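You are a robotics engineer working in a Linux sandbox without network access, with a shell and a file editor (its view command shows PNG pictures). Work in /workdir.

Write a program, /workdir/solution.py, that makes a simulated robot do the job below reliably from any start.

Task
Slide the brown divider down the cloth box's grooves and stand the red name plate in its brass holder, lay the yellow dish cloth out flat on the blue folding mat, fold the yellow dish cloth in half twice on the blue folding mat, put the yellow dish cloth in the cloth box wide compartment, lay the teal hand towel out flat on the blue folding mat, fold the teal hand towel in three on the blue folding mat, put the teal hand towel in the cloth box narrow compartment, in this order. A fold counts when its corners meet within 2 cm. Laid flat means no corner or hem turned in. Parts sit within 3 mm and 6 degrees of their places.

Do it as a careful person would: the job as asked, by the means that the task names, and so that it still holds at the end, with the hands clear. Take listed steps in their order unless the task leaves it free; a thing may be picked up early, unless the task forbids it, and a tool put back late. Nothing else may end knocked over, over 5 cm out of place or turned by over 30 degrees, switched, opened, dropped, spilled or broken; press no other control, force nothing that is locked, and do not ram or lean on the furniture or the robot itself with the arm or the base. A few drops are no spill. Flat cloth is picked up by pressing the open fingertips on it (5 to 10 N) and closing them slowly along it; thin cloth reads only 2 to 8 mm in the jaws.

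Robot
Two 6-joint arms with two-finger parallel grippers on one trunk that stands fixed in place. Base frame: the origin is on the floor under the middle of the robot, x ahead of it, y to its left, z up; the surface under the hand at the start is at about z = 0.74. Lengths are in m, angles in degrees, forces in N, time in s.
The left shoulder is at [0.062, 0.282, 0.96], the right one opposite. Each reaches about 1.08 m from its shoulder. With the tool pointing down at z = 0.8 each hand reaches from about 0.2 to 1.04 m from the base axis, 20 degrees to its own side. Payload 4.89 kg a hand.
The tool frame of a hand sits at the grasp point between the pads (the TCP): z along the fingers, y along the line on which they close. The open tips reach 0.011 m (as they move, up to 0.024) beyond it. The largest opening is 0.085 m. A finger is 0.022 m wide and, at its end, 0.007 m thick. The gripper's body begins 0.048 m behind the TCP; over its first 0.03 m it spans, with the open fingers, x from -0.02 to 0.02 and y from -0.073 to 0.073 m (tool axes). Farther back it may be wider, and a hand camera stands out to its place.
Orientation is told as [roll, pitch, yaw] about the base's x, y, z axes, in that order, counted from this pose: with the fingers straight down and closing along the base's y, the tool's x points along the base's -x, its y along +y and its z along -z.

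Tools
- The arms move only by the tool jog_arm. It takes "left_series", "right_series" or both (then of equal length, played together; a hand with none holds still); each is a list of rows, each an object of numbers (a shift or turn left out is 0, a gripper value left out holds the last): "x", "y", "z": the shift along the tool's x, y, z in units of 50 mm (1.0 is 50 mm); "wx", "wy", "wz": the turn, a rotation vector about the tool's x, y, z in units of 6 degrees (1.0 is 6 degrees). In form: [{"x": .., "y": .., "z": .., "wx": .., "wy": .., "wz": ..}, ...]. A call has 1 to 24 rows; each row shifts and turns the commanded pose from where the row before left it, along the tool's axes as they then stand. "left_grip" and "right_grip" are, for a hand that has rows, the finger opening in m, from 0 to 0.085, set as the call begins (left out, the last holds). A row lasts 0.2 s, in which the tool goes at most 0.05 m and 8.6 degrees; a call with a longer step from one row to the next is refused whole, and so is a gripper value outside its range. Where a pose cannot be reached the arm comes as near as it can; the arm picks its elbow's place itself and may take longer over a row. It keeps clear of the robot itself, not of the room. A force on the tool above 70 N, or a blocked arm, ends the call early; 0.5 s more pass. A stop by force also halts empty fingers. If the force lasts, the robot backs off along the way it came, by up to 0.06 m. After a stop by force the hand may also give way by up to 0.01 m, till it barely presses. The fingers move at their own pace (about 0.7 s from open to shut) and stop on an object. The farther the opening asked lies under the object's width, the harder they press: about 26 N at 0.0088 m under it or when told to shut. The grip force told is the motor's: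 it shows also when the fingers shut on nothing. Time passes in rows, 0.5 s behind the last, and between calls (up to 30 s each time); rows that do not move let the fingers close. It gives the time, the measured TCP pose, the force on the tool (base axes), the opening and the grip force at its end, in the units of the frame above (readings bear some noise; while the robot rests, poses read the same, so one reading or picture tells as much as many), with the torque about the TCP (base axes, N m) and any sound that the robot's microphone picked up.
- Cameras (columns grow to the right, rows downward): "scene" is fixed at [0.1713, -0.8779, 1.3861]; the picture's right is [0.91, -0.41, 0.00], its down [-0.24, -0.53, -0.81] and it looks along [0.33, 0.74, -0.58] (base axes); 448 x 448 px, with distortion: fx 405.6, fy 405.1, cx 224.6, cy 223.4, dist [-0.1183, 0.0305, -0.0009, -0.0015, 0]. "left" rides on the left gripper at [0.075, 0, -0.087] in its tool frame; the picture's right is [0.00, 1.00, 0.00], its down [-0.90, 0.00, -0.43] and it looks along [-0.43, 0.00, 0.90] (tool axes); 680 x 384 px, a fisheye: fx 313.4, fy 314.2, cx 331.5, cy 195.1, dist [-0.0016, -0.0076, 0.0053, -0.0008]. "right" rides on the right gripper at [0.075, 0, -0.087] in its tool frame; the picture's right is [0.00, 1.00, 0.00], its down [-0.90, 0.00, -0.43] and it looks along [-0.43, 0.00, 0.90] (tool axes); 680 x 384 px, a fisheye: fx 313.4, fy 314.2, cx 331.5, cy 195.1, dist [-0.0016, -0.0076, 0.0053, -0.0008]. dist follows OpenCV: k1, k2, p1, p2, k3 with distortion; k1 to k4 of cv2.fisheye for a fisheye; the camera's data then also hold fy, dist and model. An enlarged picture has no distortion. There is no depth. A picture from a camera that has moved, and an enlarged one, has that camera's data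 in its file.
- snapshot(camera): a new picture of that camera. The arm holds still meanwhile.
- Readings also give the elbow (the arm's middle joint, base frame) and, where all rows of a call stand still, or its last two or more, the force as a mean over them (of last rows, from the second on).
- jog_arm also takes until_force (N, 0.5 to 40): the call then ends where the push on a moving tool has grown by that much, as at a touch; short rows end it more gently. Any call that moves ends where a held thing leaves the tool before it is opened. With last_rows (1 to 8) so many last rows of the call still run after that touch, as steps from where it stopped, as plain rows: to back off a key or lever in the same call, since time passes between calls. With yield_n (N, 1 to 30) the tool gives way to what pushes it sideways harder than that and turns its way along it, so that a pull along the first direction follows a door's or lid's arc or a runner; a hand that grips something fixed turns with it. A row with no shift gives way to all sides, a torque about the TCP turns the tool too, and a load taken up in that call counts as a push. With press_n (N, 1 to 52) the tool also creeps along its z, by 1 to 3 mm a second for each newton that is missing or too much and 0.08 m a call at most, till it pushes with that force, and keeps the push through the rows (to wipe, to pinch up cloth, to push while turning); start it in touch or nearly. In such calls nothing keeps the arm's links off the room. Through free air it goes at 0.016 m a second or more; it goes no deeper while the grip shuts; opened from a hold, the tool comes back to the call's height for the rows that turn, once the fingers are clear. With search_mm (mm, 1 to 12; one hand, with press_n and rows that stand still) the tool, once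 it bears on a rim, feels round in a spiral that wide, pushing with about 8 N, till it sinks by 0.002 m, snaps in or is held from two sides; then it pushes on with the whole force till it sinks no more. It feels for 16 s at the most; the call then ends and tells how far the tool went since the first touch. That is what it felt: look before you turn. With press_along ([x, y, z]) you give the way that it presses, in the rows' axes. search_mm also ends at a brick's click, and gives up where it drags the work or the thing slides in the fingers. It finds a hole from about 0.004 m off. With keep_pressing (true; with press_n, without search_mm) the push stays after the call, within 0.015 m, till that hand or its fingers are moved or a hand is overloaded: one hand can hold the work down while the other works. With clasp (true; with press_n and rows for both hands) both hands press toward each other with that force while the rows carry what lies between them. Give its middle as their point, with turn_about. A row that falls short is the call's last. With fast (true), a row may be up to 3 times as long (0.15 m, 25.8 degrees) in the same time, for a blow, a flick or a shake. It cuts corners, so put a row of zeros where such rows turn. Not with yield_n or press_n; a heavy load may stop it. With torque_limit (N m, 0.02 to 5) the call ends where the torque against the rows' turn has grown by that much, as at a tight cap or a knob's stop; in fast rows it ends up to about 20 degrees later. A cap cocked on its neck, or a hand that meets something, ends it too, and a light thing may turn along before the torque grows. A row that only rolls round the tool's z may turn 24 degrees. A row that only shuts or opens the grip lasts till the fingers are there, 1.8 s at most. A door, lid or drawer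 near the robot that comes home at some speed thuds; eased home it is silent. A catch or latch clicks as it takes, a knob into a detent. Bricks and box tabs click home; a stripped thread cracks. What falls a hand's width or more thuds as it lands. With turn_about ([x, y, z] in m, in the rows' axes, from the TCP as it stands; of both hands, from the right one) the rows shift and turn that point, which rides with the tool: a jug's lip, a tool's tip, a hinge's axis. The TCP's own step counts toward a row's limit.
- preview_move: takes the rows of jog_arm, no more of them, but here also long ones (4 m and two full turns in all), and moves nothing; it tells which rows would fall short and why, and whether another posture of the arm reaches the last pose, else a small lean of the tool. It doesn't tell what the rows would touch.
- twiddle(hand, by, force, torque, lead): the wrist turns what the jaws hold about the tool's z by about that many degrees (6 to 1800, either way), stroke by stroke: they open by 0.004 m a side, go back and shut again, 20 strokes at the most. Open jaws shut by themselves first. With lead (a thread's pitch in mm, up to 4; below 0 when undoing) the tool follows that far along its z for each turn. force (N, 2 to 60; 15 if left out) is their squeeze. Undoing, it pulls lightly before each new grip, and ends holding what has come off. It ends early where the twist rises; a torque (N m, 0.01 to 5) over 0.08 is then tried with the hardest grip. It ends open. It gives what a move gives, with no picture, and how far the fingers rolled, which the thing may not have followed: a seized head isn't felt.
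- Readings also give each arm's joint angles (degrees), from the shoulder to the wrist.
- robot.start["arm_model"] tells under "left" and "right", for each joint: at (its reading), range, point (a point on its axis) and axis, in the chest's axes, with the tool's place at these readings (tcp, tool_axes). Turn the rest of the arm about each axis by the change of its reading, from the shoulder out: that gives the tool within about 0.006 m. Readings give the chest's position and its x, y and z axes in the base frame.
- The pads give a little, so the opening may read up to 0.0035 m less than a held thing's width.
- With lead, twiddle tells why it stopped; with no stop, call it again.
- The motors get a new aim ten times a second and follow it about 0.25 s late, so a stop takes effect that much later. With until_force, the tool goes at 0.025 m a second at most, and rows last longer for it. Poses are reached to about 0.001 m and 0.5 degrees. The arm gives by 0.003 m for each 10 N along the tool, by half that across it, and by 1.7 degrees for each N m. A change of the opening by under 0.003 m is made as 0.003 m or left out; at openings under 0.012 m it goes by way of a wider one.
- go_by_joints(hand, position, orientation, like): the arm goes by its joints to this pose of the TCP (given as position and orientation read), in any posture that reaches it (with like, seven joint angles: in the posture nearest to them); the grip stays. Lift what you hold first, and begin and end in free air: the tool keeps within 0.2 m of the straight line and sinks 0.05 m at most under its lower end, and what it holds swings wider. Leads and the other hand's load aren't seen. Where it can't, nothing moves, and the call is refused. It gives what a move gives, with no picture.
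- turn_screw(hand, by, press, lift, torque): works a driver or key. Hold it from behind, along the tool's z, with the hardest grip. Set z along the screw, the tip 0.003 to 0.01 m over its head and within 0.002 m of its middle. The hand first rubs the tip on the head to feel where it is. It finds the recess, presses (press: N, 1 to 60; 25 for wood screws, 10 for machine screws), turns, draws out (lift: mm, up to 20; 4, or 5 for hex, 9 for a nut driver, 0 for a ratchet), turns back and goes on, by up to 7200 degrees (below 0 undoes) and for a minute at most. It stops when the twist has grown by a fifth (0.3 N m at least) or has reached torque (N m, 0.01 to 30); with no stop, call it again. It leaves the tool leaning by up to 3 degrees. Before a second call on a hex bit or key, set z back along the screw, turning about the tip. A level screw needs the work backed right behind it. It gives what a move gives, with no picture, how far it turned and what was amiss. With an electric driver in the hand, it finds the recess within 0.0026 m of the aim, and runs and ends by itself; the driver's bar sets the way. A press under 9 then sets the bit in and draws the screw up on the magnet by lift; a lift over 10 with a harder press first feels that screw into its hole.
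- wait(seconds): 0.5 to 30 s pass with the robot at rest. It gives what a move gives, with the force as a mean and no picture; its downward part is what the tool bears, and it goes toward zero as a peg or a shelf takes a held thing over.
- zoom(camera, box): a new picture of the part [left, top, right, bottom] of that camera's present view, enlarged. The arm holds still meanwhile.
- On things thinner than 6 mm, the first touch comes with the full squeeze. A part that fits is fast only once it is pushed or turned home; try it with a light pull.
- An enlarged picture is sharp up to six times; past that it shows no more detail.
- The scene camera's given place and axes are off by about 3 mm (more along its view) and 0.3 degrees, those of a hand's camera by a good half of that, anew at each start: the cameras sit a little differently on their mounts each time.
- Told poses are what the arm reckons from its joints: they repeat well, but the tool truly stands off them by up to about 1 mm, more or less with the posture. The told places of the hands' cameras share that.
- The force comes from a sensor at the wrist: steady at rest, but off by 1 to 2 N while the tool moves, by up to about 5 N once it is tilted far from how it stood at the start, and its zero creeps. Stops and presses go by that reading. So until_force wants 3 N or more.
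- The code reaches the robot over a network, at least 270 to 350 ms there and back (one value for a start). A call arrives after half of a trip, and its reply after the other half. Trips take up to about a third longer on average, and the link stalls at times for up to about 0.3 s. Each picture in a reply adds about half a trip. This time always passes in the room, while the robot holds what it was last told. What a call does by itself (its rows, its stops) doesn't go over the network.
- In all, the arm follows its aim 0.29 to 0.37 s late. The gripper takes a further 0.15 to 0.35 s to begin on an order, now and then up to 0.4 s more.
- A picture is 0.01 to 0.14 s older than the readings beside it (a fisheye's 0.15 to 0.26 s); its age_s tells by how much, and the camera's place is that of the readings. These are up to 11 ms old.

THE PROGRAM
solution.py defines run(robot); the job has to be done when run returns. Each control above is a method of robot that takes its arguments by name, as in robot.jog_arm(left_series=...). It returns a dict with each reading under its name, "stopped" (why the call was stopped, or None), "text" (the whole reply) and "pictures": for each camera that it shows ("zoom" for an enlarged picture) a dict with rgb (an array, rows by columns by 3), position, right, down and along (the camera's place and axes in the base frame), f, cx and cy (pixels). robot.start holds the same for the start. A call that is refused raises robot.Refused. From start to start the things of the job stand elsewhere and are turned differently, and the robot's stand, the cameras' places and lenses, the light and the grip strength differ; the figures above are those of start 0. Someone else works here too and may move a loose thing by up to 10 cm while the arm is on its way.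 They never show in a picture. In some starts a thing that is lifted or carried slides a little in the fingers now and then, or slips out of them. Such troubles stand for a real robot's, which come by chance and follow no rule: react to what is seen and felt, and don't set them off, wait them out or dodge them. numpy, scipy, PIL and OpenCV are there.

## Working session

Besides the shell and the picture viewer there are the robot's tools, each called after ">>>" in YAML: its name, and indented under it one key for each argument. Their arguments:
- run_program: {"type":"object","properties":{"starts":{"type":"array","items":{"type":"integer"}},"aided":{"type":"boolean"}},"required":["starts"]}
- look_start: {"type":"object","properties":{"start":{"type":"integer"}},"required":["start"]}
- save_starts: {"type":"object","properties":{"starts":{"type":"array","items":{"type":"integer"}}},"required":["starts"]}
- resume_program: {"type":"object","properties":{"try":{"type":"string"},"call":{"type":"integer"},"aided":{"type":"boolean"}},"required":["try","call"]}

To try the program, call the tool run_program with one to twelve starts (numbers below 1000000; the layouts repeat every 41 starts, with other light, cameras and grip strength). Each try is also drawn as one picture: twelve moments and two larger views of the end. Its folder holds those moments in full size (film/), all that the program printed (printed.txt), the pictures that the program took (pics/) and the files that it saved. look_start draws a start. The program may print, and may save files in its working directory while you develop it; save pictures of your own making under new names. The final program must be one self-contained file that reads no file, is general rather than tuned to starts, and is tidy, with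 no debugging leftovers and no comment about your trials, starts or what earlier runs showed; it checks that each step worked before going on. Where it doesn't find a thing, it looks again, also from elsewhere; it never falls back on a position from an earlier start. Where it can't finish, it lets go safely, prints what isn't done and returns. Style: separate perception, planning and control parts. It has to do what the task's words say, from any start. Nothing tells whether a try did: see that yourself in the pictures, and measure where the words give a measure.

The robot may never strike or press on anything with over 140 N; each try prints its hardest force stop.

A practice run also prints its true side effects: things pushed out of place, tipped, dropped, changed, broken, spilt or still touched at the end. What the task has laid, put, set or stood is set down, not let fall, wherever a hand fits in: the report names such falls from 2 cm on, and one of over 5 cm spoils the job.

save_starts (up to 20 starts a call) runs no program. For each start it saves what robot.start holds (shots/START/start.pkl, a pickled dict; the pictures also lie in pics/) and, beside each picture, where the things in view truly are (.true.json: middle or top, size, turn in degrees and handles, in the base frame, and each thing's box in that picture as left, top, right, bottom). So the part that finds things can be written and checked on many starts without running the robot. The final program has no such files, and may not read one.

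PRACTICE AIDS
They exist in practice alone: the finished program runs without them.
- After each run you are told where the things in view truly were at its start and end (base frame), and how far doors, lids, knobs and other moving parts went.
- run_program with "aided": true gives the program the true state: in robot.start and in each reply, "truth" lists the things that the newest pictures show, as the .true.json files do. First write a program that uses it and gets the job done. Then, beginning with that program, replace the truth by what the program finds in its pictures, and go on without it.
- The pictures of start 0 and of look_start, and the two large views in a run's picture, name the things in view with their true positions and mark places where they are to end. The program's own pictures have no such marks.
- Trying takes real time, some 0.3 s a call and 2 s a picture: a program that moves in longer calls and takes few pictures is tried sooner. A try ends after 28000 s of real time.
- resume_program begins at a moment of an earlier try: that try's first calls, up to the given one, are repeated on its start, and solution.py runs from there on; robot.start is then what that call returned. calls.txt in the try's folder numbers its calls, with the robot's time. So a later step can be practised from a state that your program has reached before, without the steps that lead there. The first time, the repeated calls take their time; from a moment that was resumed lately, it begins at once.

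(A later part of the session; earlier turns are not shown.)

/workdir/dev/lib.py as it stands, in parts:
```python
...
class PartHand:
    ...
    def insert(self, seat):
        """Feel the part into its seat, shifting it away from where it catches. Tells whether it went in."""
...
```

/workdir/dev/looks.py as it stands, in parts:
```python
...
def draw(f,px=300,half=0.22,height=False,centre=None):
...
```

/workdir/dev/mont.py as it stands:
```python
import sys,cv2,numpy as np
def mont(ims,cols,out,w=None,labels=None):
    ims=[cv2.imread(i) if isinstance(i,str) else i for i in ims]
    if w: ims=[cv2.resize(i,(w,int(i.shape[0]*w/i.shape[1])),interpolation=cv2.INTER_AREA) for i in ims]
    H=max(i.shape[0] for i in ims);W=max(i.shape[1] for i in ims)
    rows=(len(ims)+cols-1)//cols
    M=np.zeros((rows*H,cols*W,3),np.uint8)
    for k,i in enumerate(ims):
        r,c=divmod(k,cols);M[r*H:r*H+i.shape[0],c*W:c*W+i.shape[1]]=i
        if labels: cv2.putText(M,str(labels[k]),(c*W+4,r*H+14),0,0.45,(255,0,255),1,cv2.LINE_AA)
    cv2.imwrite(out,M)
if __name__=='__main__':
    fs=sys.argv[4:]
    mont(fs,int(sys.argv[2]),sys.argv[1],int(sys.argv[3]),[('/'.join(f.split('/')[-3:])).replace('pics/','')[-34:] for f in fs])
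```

View /tmp/m1.png

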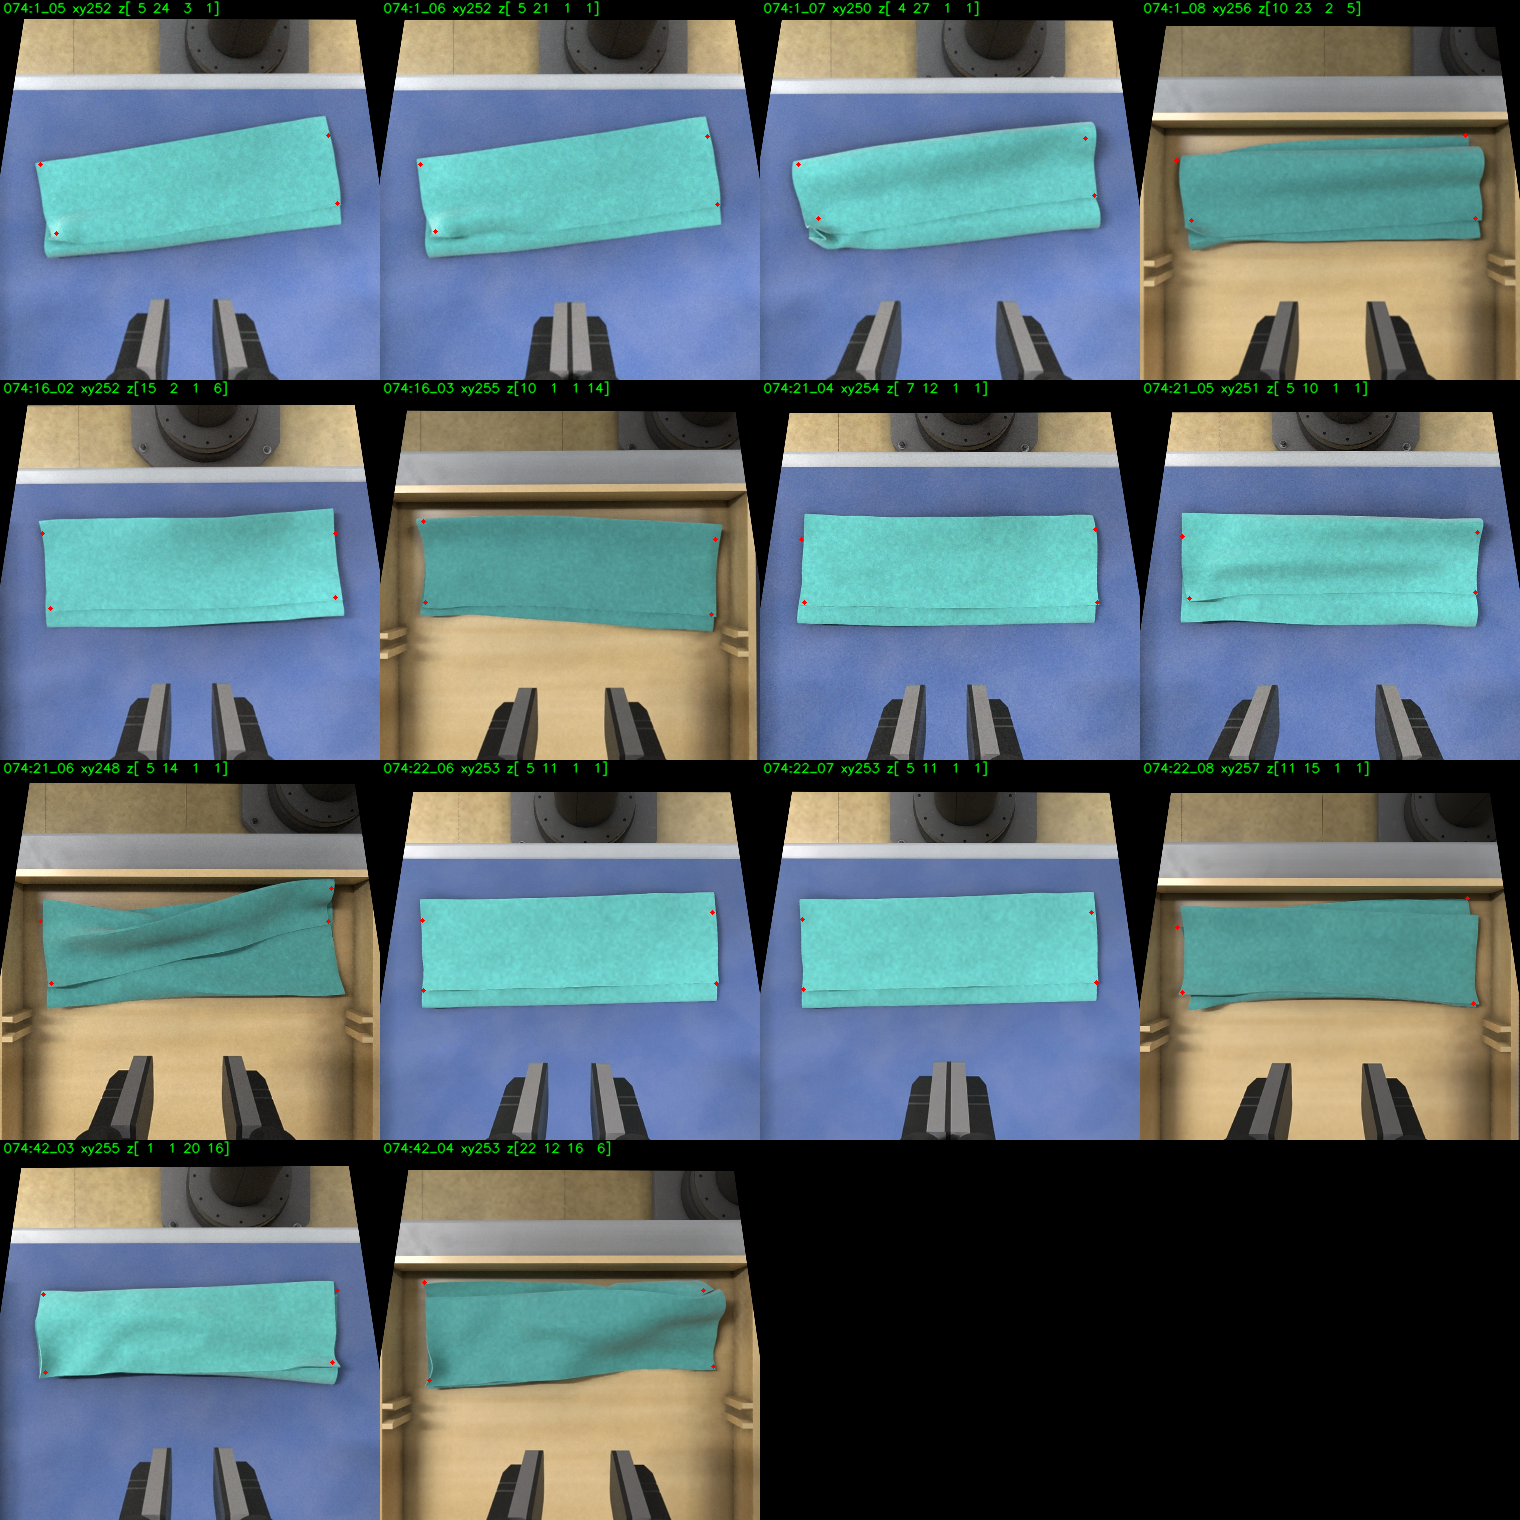

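View /tmp/m.png

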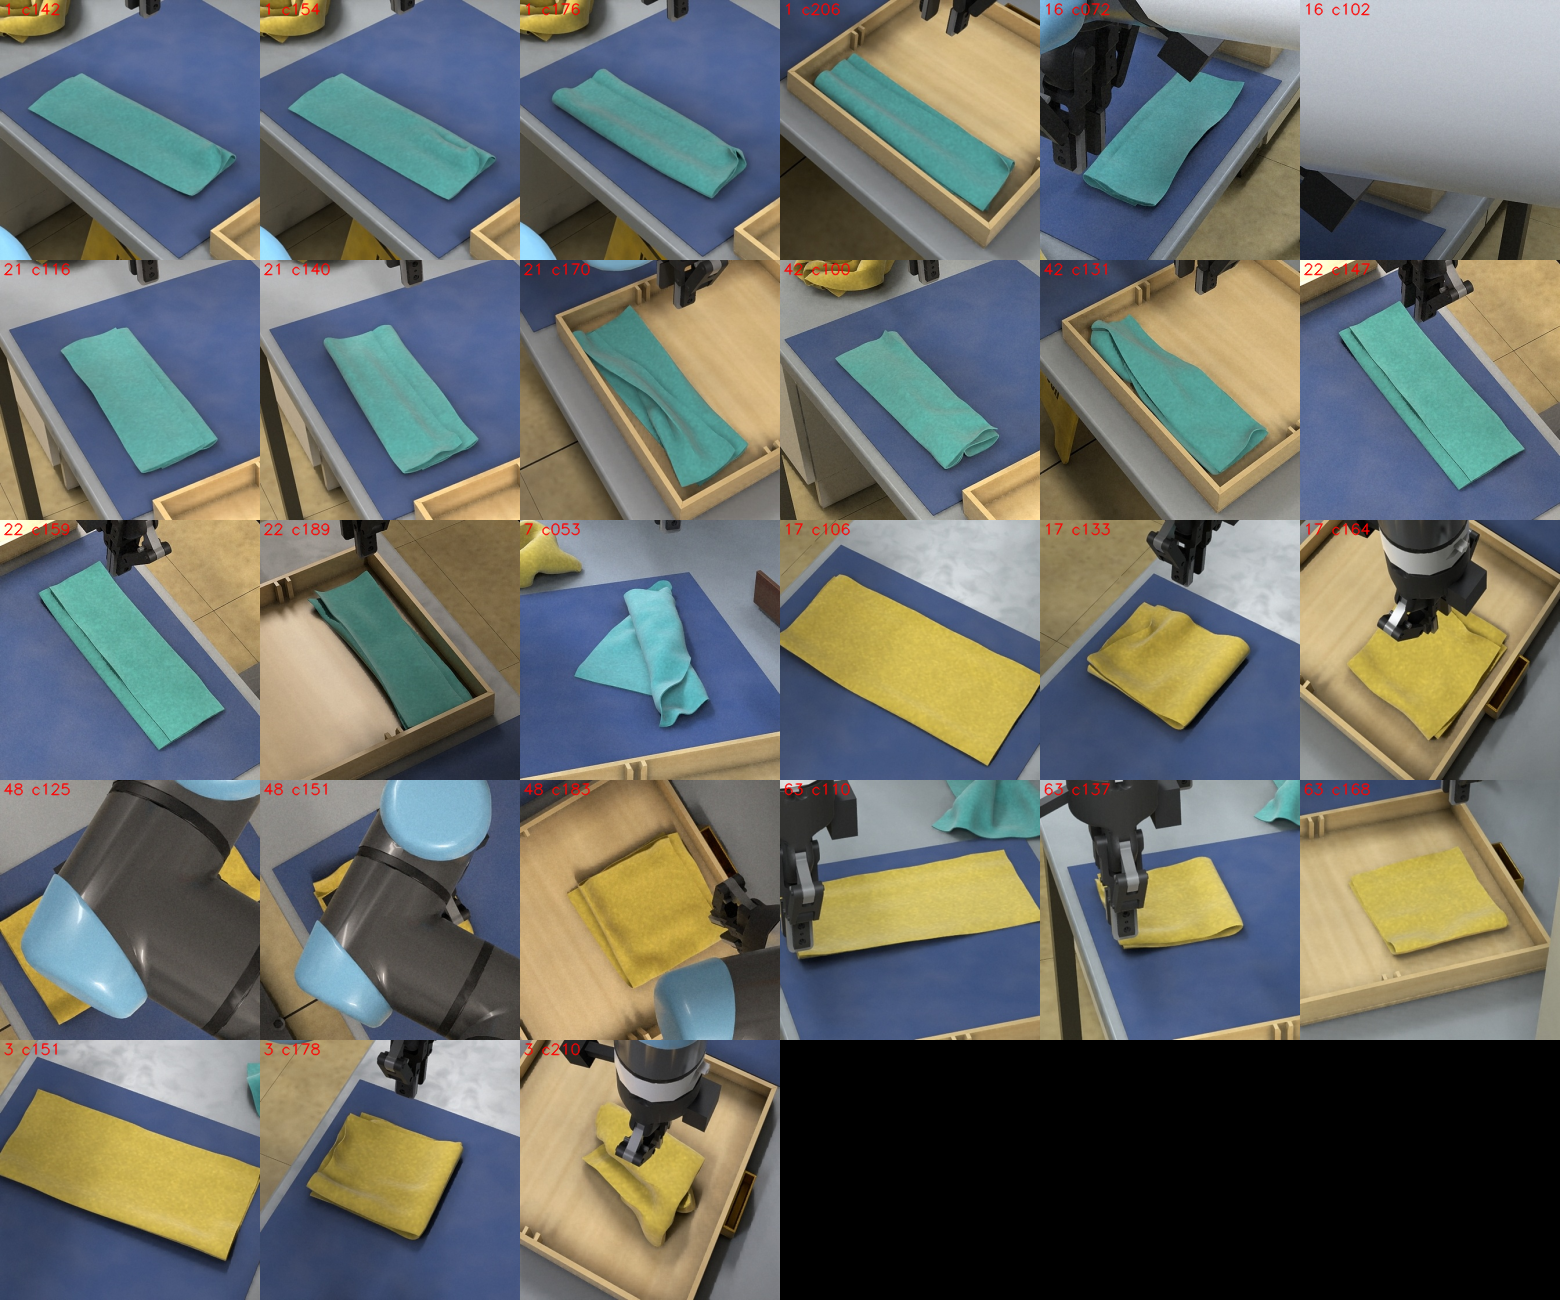

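```bash
cd /workdir; cat dev/cl.py; python3 dev/cl.py runs/074_start17/log.txt 105 126; python3 dev/cl.py runs/074_start3/log.txt 150 204; python3 dev/cl.py runs/074_start63/log.txt 109 130; cat > /tmp/h.py <<'EOF'
import sys;sys.path.insert(0,'/workdir/dev')
from looks import *
ims=[]
for s,n in ((17,3),(3,5),(48,4),(63,3)):
    f='/workdir/runs/074_start%d/look_%02d.pkl'
    ims+=[draw(f%(s,n-1),300,None,height=0.026),draw(f%(s,n),300,None,height=0.026),draw(f%(s,n+1),300,None),draw(f%(s,n+1),300,None,height=0.034),draw(f%(s,n+2),300,None)]
mont(ims,5,'/tmp/m.png')
EOF
python3 /tmp/h.py
```

```text
import sys,re
# corner log: python3 dev/cl.py log first last
a,b=int(sys.argv[2]),int(sys.argv[3]);n=0;last=''
for l in open(sys.argv[1]):
    m=re.match(r'\s+#(\d+) jog (\d+) rows real \S+ clock (\S+) (\{.*?\}) (.*)',l)
    if m:
        n=int(m[1]);s='#%d'%n+('P' if 'press' in m[4] else '')
        for h in re.findall(r"\('[lr]'.*?\], [-0-9.e]+, [-0-9.e]+, [-0-9.e]+\)",m[5]):
            h=eval(h)
            if h[1][2]<0.9: s+=' %s %.0f %.0f %.1f F%.0f o%.1f'%(h[0],h[1][0]*1000,h[1][1]*1000,h[1][2]*1000-742,h[4][2],h[5]*1000)
    elif a<=n<=b:
        if l.startswith('   C'):
            if l!=last and ' o' in s: print(s,'|',l[5:].strip())
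            last=l
        elif not l.startswith('LOOK'): print(l.rstrip()[:150])
#107 l 795 -70 7.3 F0 o43.7 | 526,5,3 810,4,5 808,3,1 522,-1,3
#110P l 792 -69 0.1 F5 o35.9 | 526,5,3 810,4,4 808,3,1 522,-1,3
#111P l 789 -67 1.1 F6 o24.7 | 528,6,3 814,-1,2 808,-2,1 522,-1,4
#112P l 784 -67 1.2 F6 o19.5 | 528,6,3 814,-6,1 808,-14,2 522,-1,4
#113P l 779 -68 1.8 F4 o9.1 | 528,6,3 813,-13,1 807,-21,1 522,-1,4
#114 l 778 -69 2.4 F7 o3.6 | 530,7,3 814,-17,3 807,-25,4 523,-1,5
NOTE l3.6
#115 l 699 -67 69.7 F1 o3.1 | 531,9,2 731,-12,90 726,-17,84 523,-1,5
#116 l 558 -68 11.2 F2 o3.1 | 531,9,1 562,-2,30 546,-19,11 522,-1,4
#117 l 558 -68 10.4 F0 o30.4 | 530,9,1 548,0,33 557,-22,10 522,-1,4
#118 l 544 -68 9.5 F1 o46.3 | 531,9,1 513,-3,7 544,-28,6 522,-1,4
#119 l 544 -68 9.5 F1 o29.1 | 531,9,1 513,-3,7 540,-23,7 522,-1,4
#120 l 544 -68 9.5 F1 o8.8 | 531,9,1 520,-6,25 540,-22,8 523,-1,4
#121 l 544 -68 9.6 F1 o2.3 | 531,9,1 518,-6,14 540,-14,9 522,-1,4
NOTE l2.3
#122 l 534 -67 21.1 F0 o2.3 | 530,9,1 516,-1,10 539,0,9 522,-1,4
#123 l 534 -67 21.0 F0 o16.4 | 531,9,1 516,0,5 538,1,8 522,-1,3
#124 l 516 -67 32.7 F-0 o16.4 | 531,9,1 516,1,5 538,1,8 522,-1,3
#152 l 747 -68 8.4 F0 o43.7 | 763,-1,1 759,3,7 472,-2,8 476,-3,4
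#155P l 744 -66 -0.2 F6 o36.1 | 763,-1,1 760,4,6 473,-2,8 476,-3,4
#156P l 741 -65 0.6 F6 o26.0 | 763,-9,4 762,1,7 475,-1,8 475,-3,3
#157P l 735 -65 1.0 F5 o18.8 | 758,-20,23 757,-6,30 475,-1,8 475,-3,3
#158P l 732 -65 1.2 F6 o10.1 | 753,-26,30 750,-12,40 475,-1,8 475,-3,3
#159 l 731 -65 1.3 F6 o3.6 | 756,-26,17 750,-16,40 474,-1,8 475,-3,3
NOTE l3.6
#160 l 650 -67 69.0 F-0 o3.1 | 675,-36,81 662,-18,105 474,-1,7 475,-3,3
#161 l 509 -72 9.2 F2 o3.1 | 533,-40,22 512,-29,50 474,-1,8 475,-3,4
#162 l 508 -72 8.2 F0 o30.5 | 483,-25,30 468,-15,15 474,-1,7 475,-3,4
#163 l 493 -72 7.0 F-0 o46.5 | 475,-20,13 465,-9,5 474,0,3 475,-3,1
#165 l 493 -72 6.9 F-0 o13.2 | 476,-21,16 466,-13,5 474,0,5 475,-3,3
#166 l 493 -72 7.3 F0 o2.5 | 476,-21,14 467,-15,3 474,0,5 475,-3,3
NOTE l2.5
#167 l 484 -72 18.7 F-0 o2.5 | 468,-19,20 467,-21,3 473,-1,7 475,-3,3
#168 l 484 -72 18.3 F-1 o16.5 | 468,-19,23 467,-18,3 473,-1,7 475,-3,3
#169 l 466 -73 31.3 F-1 o16.5 | 467,-19,21 467,-16,3 473,-1,7 475,-3,2
NOTE STOW
#185P r 607 -69 -0.6 F6 o44.0 | 467,-19,21 467,-15,3 474,-1,7 475,-3,3
#186P r 595 -70 -0.8 F4 o44.0 | 465,-20,21 467,-15,3 473,-1,7 475,-3,3
#189P r 580 -70 1.9 F6 o17.6 | 465,-20,21 467,-14,3 473,-1,7 475,-3,3
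#191 r 574 -71 2.2 F8 o10.1 | 464,-20,21 467,-14,3 473,-1,7 475,-3,3
NOTE r10.1
#192 r 577 -71 27.6 F0 o9.5 | 470,-19,21 472,-16,3 478,-2,7 481,-4,3
#193 r 688 -420 52.3 F0 o10.1 | 740,-304,43 746,-306,31 750,-315,31 746,-315,30
#194 r 687 -556 12.6 F0 o10.1 | 750,-445,19 753,-444,6 755,-450,6 750,-449,5
#195 r 687 -556 11.8 F1 o16.0 | 750,-444,19 753,-443,6 755,-450,6 750,-449,5
#196 r 688 -575 25.1 F0 o16.0 | 750,-460,18 753,-459,6 755,-466,5 750,-464,5
#111 l 646 38 7.1 F0 o43.6 | 371,104,12 658,111,7 657,108,1 371,100,2
#113P l 646 38 -0.8 F6 o43.6 | 371,104,12 658,110,7 657,108,1 371,100,2
#114P l 643 38 0.0 F4 o36.0 | 372,105,11 660,110,7 657,108,1 371,100,3
#115P l 638 39 0.7 F5 o28.0 | 372,105,11 659,109,6 657,108,1 371,100,2
#116P l 633 40 0.9 F6 o20.4 | 372,105,11 658,105,13 658,105,1 371,100,2
#117P l 630 40 1.4 F6 o12.4 | 372,105,11 656,102,21 657,102,1 371,100,2
#118 l 630 39 1.5 F8 o4.8 | 372,105,11 654,98,24 657,99,1 371,100,2
NOTE l4.8
#119 l 548 38 68.5 F0 o4.8 | 372,105,11 580,96,77 584,82,59 371,100,3
#120 l 407 35 9.7 F2 o4.8 | 370,104,12 430,95,35 442,84,7 370,100,2
#121 l 406 35 9.5 F0 o30.0 | 370,105,11 374,101,22 443,81,27 370,100,2
#122 l 392 34 8.6 F-0 o46.0 | 370,105,9 370,104,10 378,101,21 370,100,1
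#124 l 392 34 8.6 F-0 o12.8 | 370,105,10 370,103,11 379,101,23 370,100,1
#125 l 392 34 8.7 F-0 o2.4 | 370,105,10 372,102,11 383,99,28 370,100,2
NOTE l2.4
#126 l 383 35 18.8 F-1 o2.4 | 370,105,9 369,104,11 376,104,29 370,100,1
#127 l 383 35 18.8 F-1 o16.4 | 370,105,7 369,106,9 372,104,17 370,100,1
```

View /tmp/m.png

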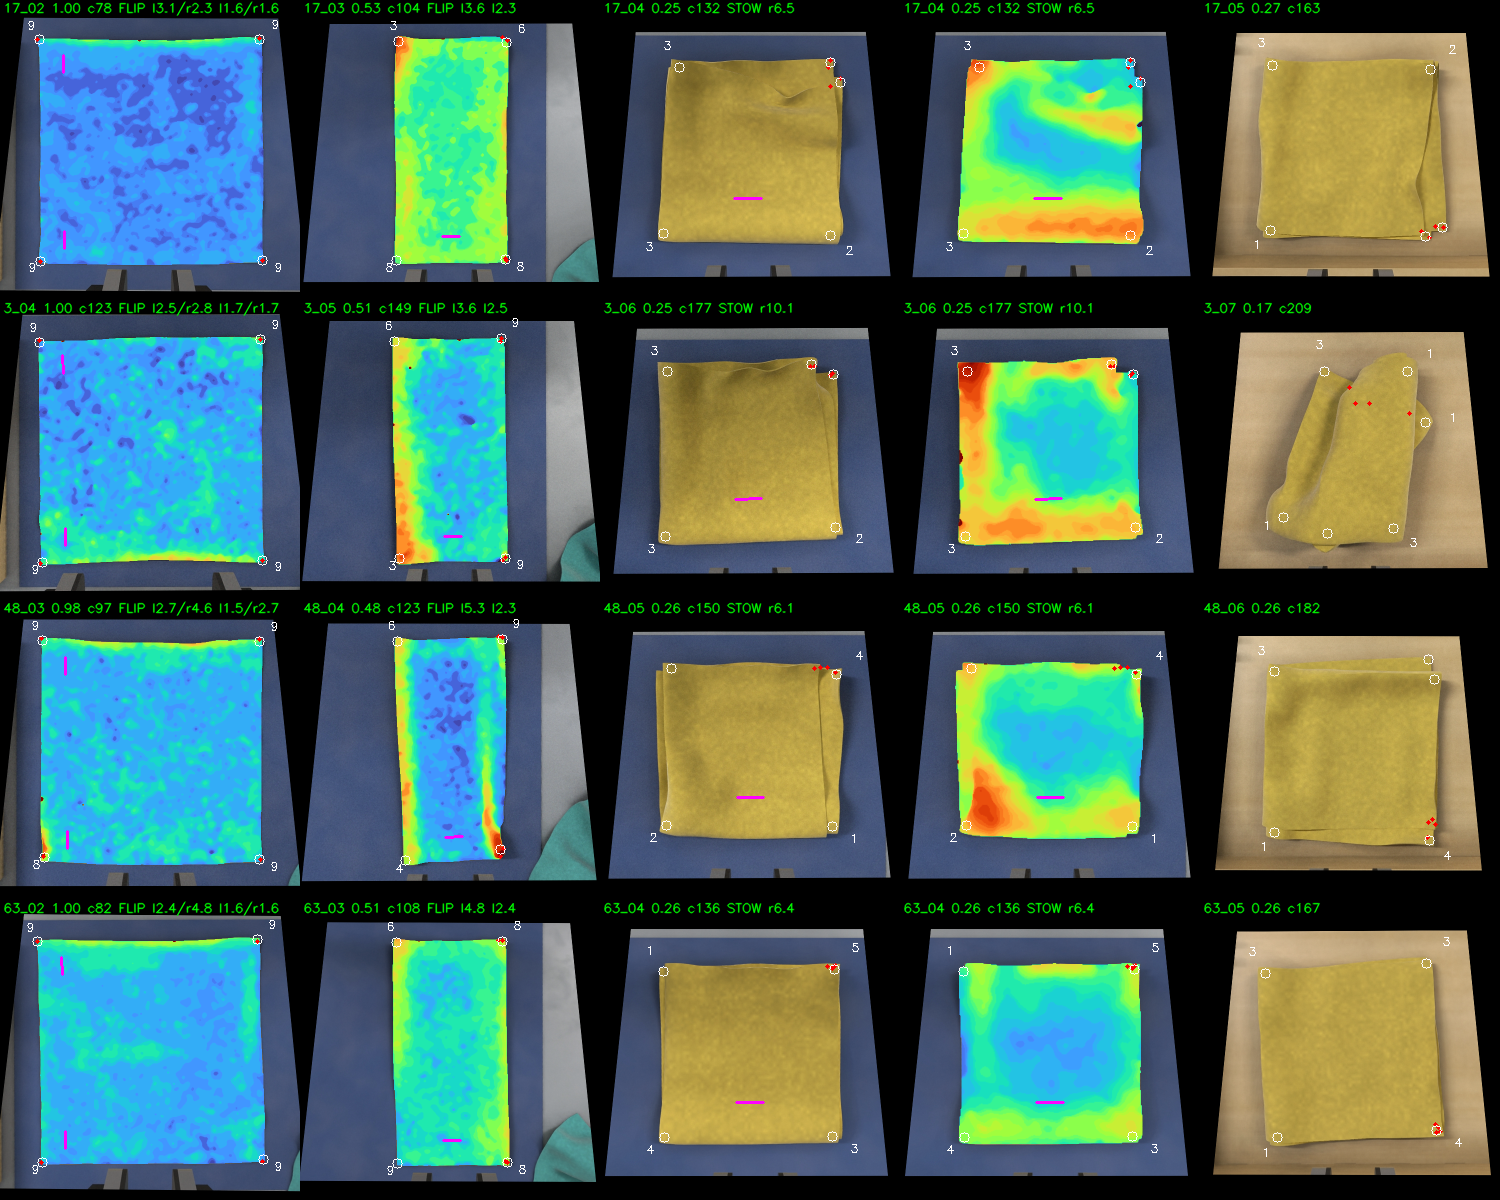

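```bash
cd /workdir && wc -l src/*.py && cat src/42_job_cloth.py
```

```text
   190 src/00_head.py
   134 src/10_camera.py
    57 src/11_edges.py
    53 src/12_mat.py
   183 src/13_parts.py
   234 src/16_cloth.py
   227 src/20_plan_arm.py
   116 src/22_plan_parts.py
   310 src/26_plan_cloth.py
   142 src/30_control.py
    78 src/31_part_hands.py
   129 src/32_cloth_hands.py
    90 src/40_bench.py
    88 src/41_job_parts.py
   191 src/42_job_cloth.py
    25 src/50_run.py
  2247 total

FOLD_TOLERANCES = (0.016, 0.018, 0.02, 0.03)


class ClothJob:
    """Lays one cloth flat, folds it and stows it, looking at it after every move."""
    cloth = wide = parts = stowing = least_stowed = None

    def __init__(self, bench, waiting=None):
        self.bench, self.rig, self.mat, self.waiting = bench, bench.rig, bench.mat, waiting
        self.hands = ClothHands(bench.rig)
        self.site = Rect(bench.mat.world([0.0, -0.012]), np.full(2, self.cloth.side), bench.mat.yaw)
        self.shape = self.neighbour = None
        self.loose_way = self.site.axes[0]
        self.tolerance = 0.0

    def finish(self):
        self.look(self.mat.world([0.08, 0.25]))
        for attempt, self.tolerance in enumerate(FOLD_TOLERANCES):
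            if attempt:
                self.begin_anew()
            self.flatten()
            if self.fold() and self.stow():
                return
        raise StepFailed(f"the {self.cloth.name} does not lie neatly folded in its compartment")

    def look(self, likely=None):
        bench = self.bench
        self.shape = bench.find_cloth(self.cloth, self.site.centre if likely is None else likely)
        self.neighbour = spot_cloth(self.waiting, bench.overview, self.mat, bench.box) if self.waiting else None

    def assign(self, tracks):
        return assign_hands(tracks, self.rig.parking, self.rig.obstacles)

    def handle(self, tracks, speed, **pinching):
        """Pinch the cloth, follow the tracks and let go. Tells whether that worked; None if out of reach."""
        path = self.assign(tracks)
        if path is None:
            return None
        path = self.hands.pinch(path, **pinching)
        if path and self.hands.lay(path, speed):
            return True
        self.hands.put_down(self.mat)
        return False

    # Laying flat

    def flatten(self):
        tried, areas = [], [0.0, 0.0]
        for lifts in range(14):
            if self.lies_flat(0.008 if lifts < 6 else 0.013):
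                return
            self.clear_site()
            areas.append(self.shape.area / self.cloth.side ** 2)
            stuck = areas[-1] < 0.55 and max(areas[-2:]) < areas[-3] + 0.03
            if stuck:
                areas = [0.0, 0.0]
            tried = self.lift_and_lay(tried, stuck)
            self.look()
            self.smooth()
        if not self.lies_flat(0.013):
            raise StepFailed(f"the {self.cloth.name} does not lie flat")

    def lies_flat(self, longest_flap):
        return (self.shape.area > 0.95 * self.cloth.side ** 2 and self.mat.overhang(self.shape.outline).max() < 0.004
                and all(length < longest_flap for length, _, _ in turned_in_flaps(self.cloth, self.shape)))

    def clear_site(self):
        """Move the cloth that waits its turn aside if it has got onto the site."""
        if self.neighbour is None or self.site.overhang(self.neighbour).min() > 0.0:
            return
        shape = self.bench.find_cloth(self.waiting, self.neighbour.mean(axis=0))
        for track in clearing_tracks(self.waiting, shape, self.site, self.mat.world([0.15, 0.42]), self.shape.outline):
            if self.handle([track], 0.15) is not None:
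                break
        self.look(self.shape.centre)

    def lift_and_lay(self, tried, one_handed):
        """Lift the cloth by the most promising pinches not yet tried, and lay it down again."""
        for pinches in lifting_options(self.cloth, self.shape, one_handed, self.neighbour):
            if any(len(old) == len(pinches) and all(min(distance(p.point, q.point) for q in old) < 0.015 for p in pinches)
                   for old in tried):
                continue
            laid = self.draw_out(pinches[0]) if len(pinches) == 1 else self.spread(pinches)
            if laid is not None:
                return [] if laid else tried + [pinches]
        raise StepFailed(f"the {self.cloth.name} offers no edge to take it by")

    def draw_out(self, pinch):
        return self.handle([dragging_track(self.cloth, pinch, self.site)], 0.2, force=CREEP_FORCE if pinch.one_sided else PINCH_FORCE)

    def spread(self, pinches):
        """Hang the cloth between both hands and lay it down turned over. Tells whether that worked; None if out of reach."""
        hands, path = self.hands, self.assign(hanging_tracks(self.cloth, pinches, self.site))
        if path is None:
            return None
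        path = hands.pinch(path, dig=True)
        if path and hands.carry(path) and hands.stretch(1.41 * self.cloth.side):
            laying = laying_path(self.cloth, pinches, {hand: self.rig.pose(hand) for hand in HANDS}, self.site)
            if hands.lay(laying, 0.17):
                return True
        hands.put_down(self.mat)
        return False

    def smooth(self):
        """Lay down the corners and hems that stand up on a nearly flat cloth."""
        tried = []
        while len(tried) < 3 and self.shape.area > 0.9 * self.cloth.side ** 2 and not self.lies_flat(0.008):
            flaps = [flap for flap in turned_in_flaps(self.cloth, self.shape)
                     if flap[0] < 0.03 and all(distance(flap[1], place) > 0.07 for place in tried)
                     and np.linalg.norm(self.shape.sheet.corners - flap[1], axis=1).min() < 0.04]
            path = flaps and self.assign([smoothing_track(self.cloth, *flaps[0])])
            if not path or not self.rig.travel(path[0], grip=CLASP_OPENING):
                return
            tried.append(flaps[0][1])
            self.hands.uncurl(path, most=0.003)
            self.look()

    # Folding and stowing

    def fold(self):
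        raise NotImplementedError

    def is_folded(self, parts):
        return fold_misfit(self.cloth, self.shape, parts) < self.tolerance

    def stow(self):
        """Tells whether the cloth ends folded in its compartment."""
        for _ in range(3):
            sheet, space = self.shape.sheet, compartment(self.bench.find_box(), self.wide)
            if self.handle(self.stowing(sheet, space), 0.1, least=self.least_stowed):
                space = compartment(self.bench.find_box(), self.wide)
                self.look(space.centre)
                return self.is_folded(self.parts) and space.overhang(self.shape.outline).max() < 0.003
            self.look()
            if not self.is_folded(self.parts):
                break
        return False

    def begin_anew(self):
        if self.shape.area < MOSTLY_OPEN * self.cloth.side ** 2:
            self.unfold()
        elif self.lies_flat(0.008):
            self.lift_and_lay([], one_handed=False)
            self.look()
        self.smooth()

    def unfold(self):
        """Undo a poor fold by lifting the cloth by its top layer."""
        for turn in range(4):
            drawn = self.draw_out(unfolding_pinches(self.shape, self.loose_way)[turn])
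            if drawn is not None:
                self.look(None if drawn else self.shape.centre)
            if drawn:
                return


class DishClothJob(ClothJob):
    cloth, wide, parts = DISH_CLOTH, True, (2, 2)
    stowing, least_stowed = staticmethod(drawing_in), FOUR_PLIES

    def fold(self):
        """Tells whether the cloth ends folded in half twice."""
        ahead, left = self.site.axes
        self.loose_way = left - ahead
        for _ in range(2):
            if self.lies_flat(0.013):
                self.flip(-left, layers=1)
        for _ in range(2):
            if self.is_folded((1, 2)):
                self.flip(ahead, layers=2)
        return self.is_folded(self.parts)

    def flip(self, facing, layers):
        """Lay the side that faces that way over the cloth."""
        self.handle(flipping(self.cloth, self.shape, self.shape.sheet.side_facing(facing), layers), 0.15)
        self.look()


class HandTowelJob(ClothJob):
    cloth, wide, parts = HAND_TOWEL, False, (1, 3)
    stowing, least_stowed = staticmethod(lifting_in), TWO_PLIES

    def fold(self):
        """Tells whether the towel ends folded in three."""
        for _ in range(2):
            if self.lies_flat(0.013):
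                sheet = self.shape.sheet
                self.handle(pleating(self.cloth, sheet, sheet.side_facing(self.site.axes[0])), 0.12, force=PINCH_FORCE)
                self.look()
        return self.is_folded(self.parts)
```

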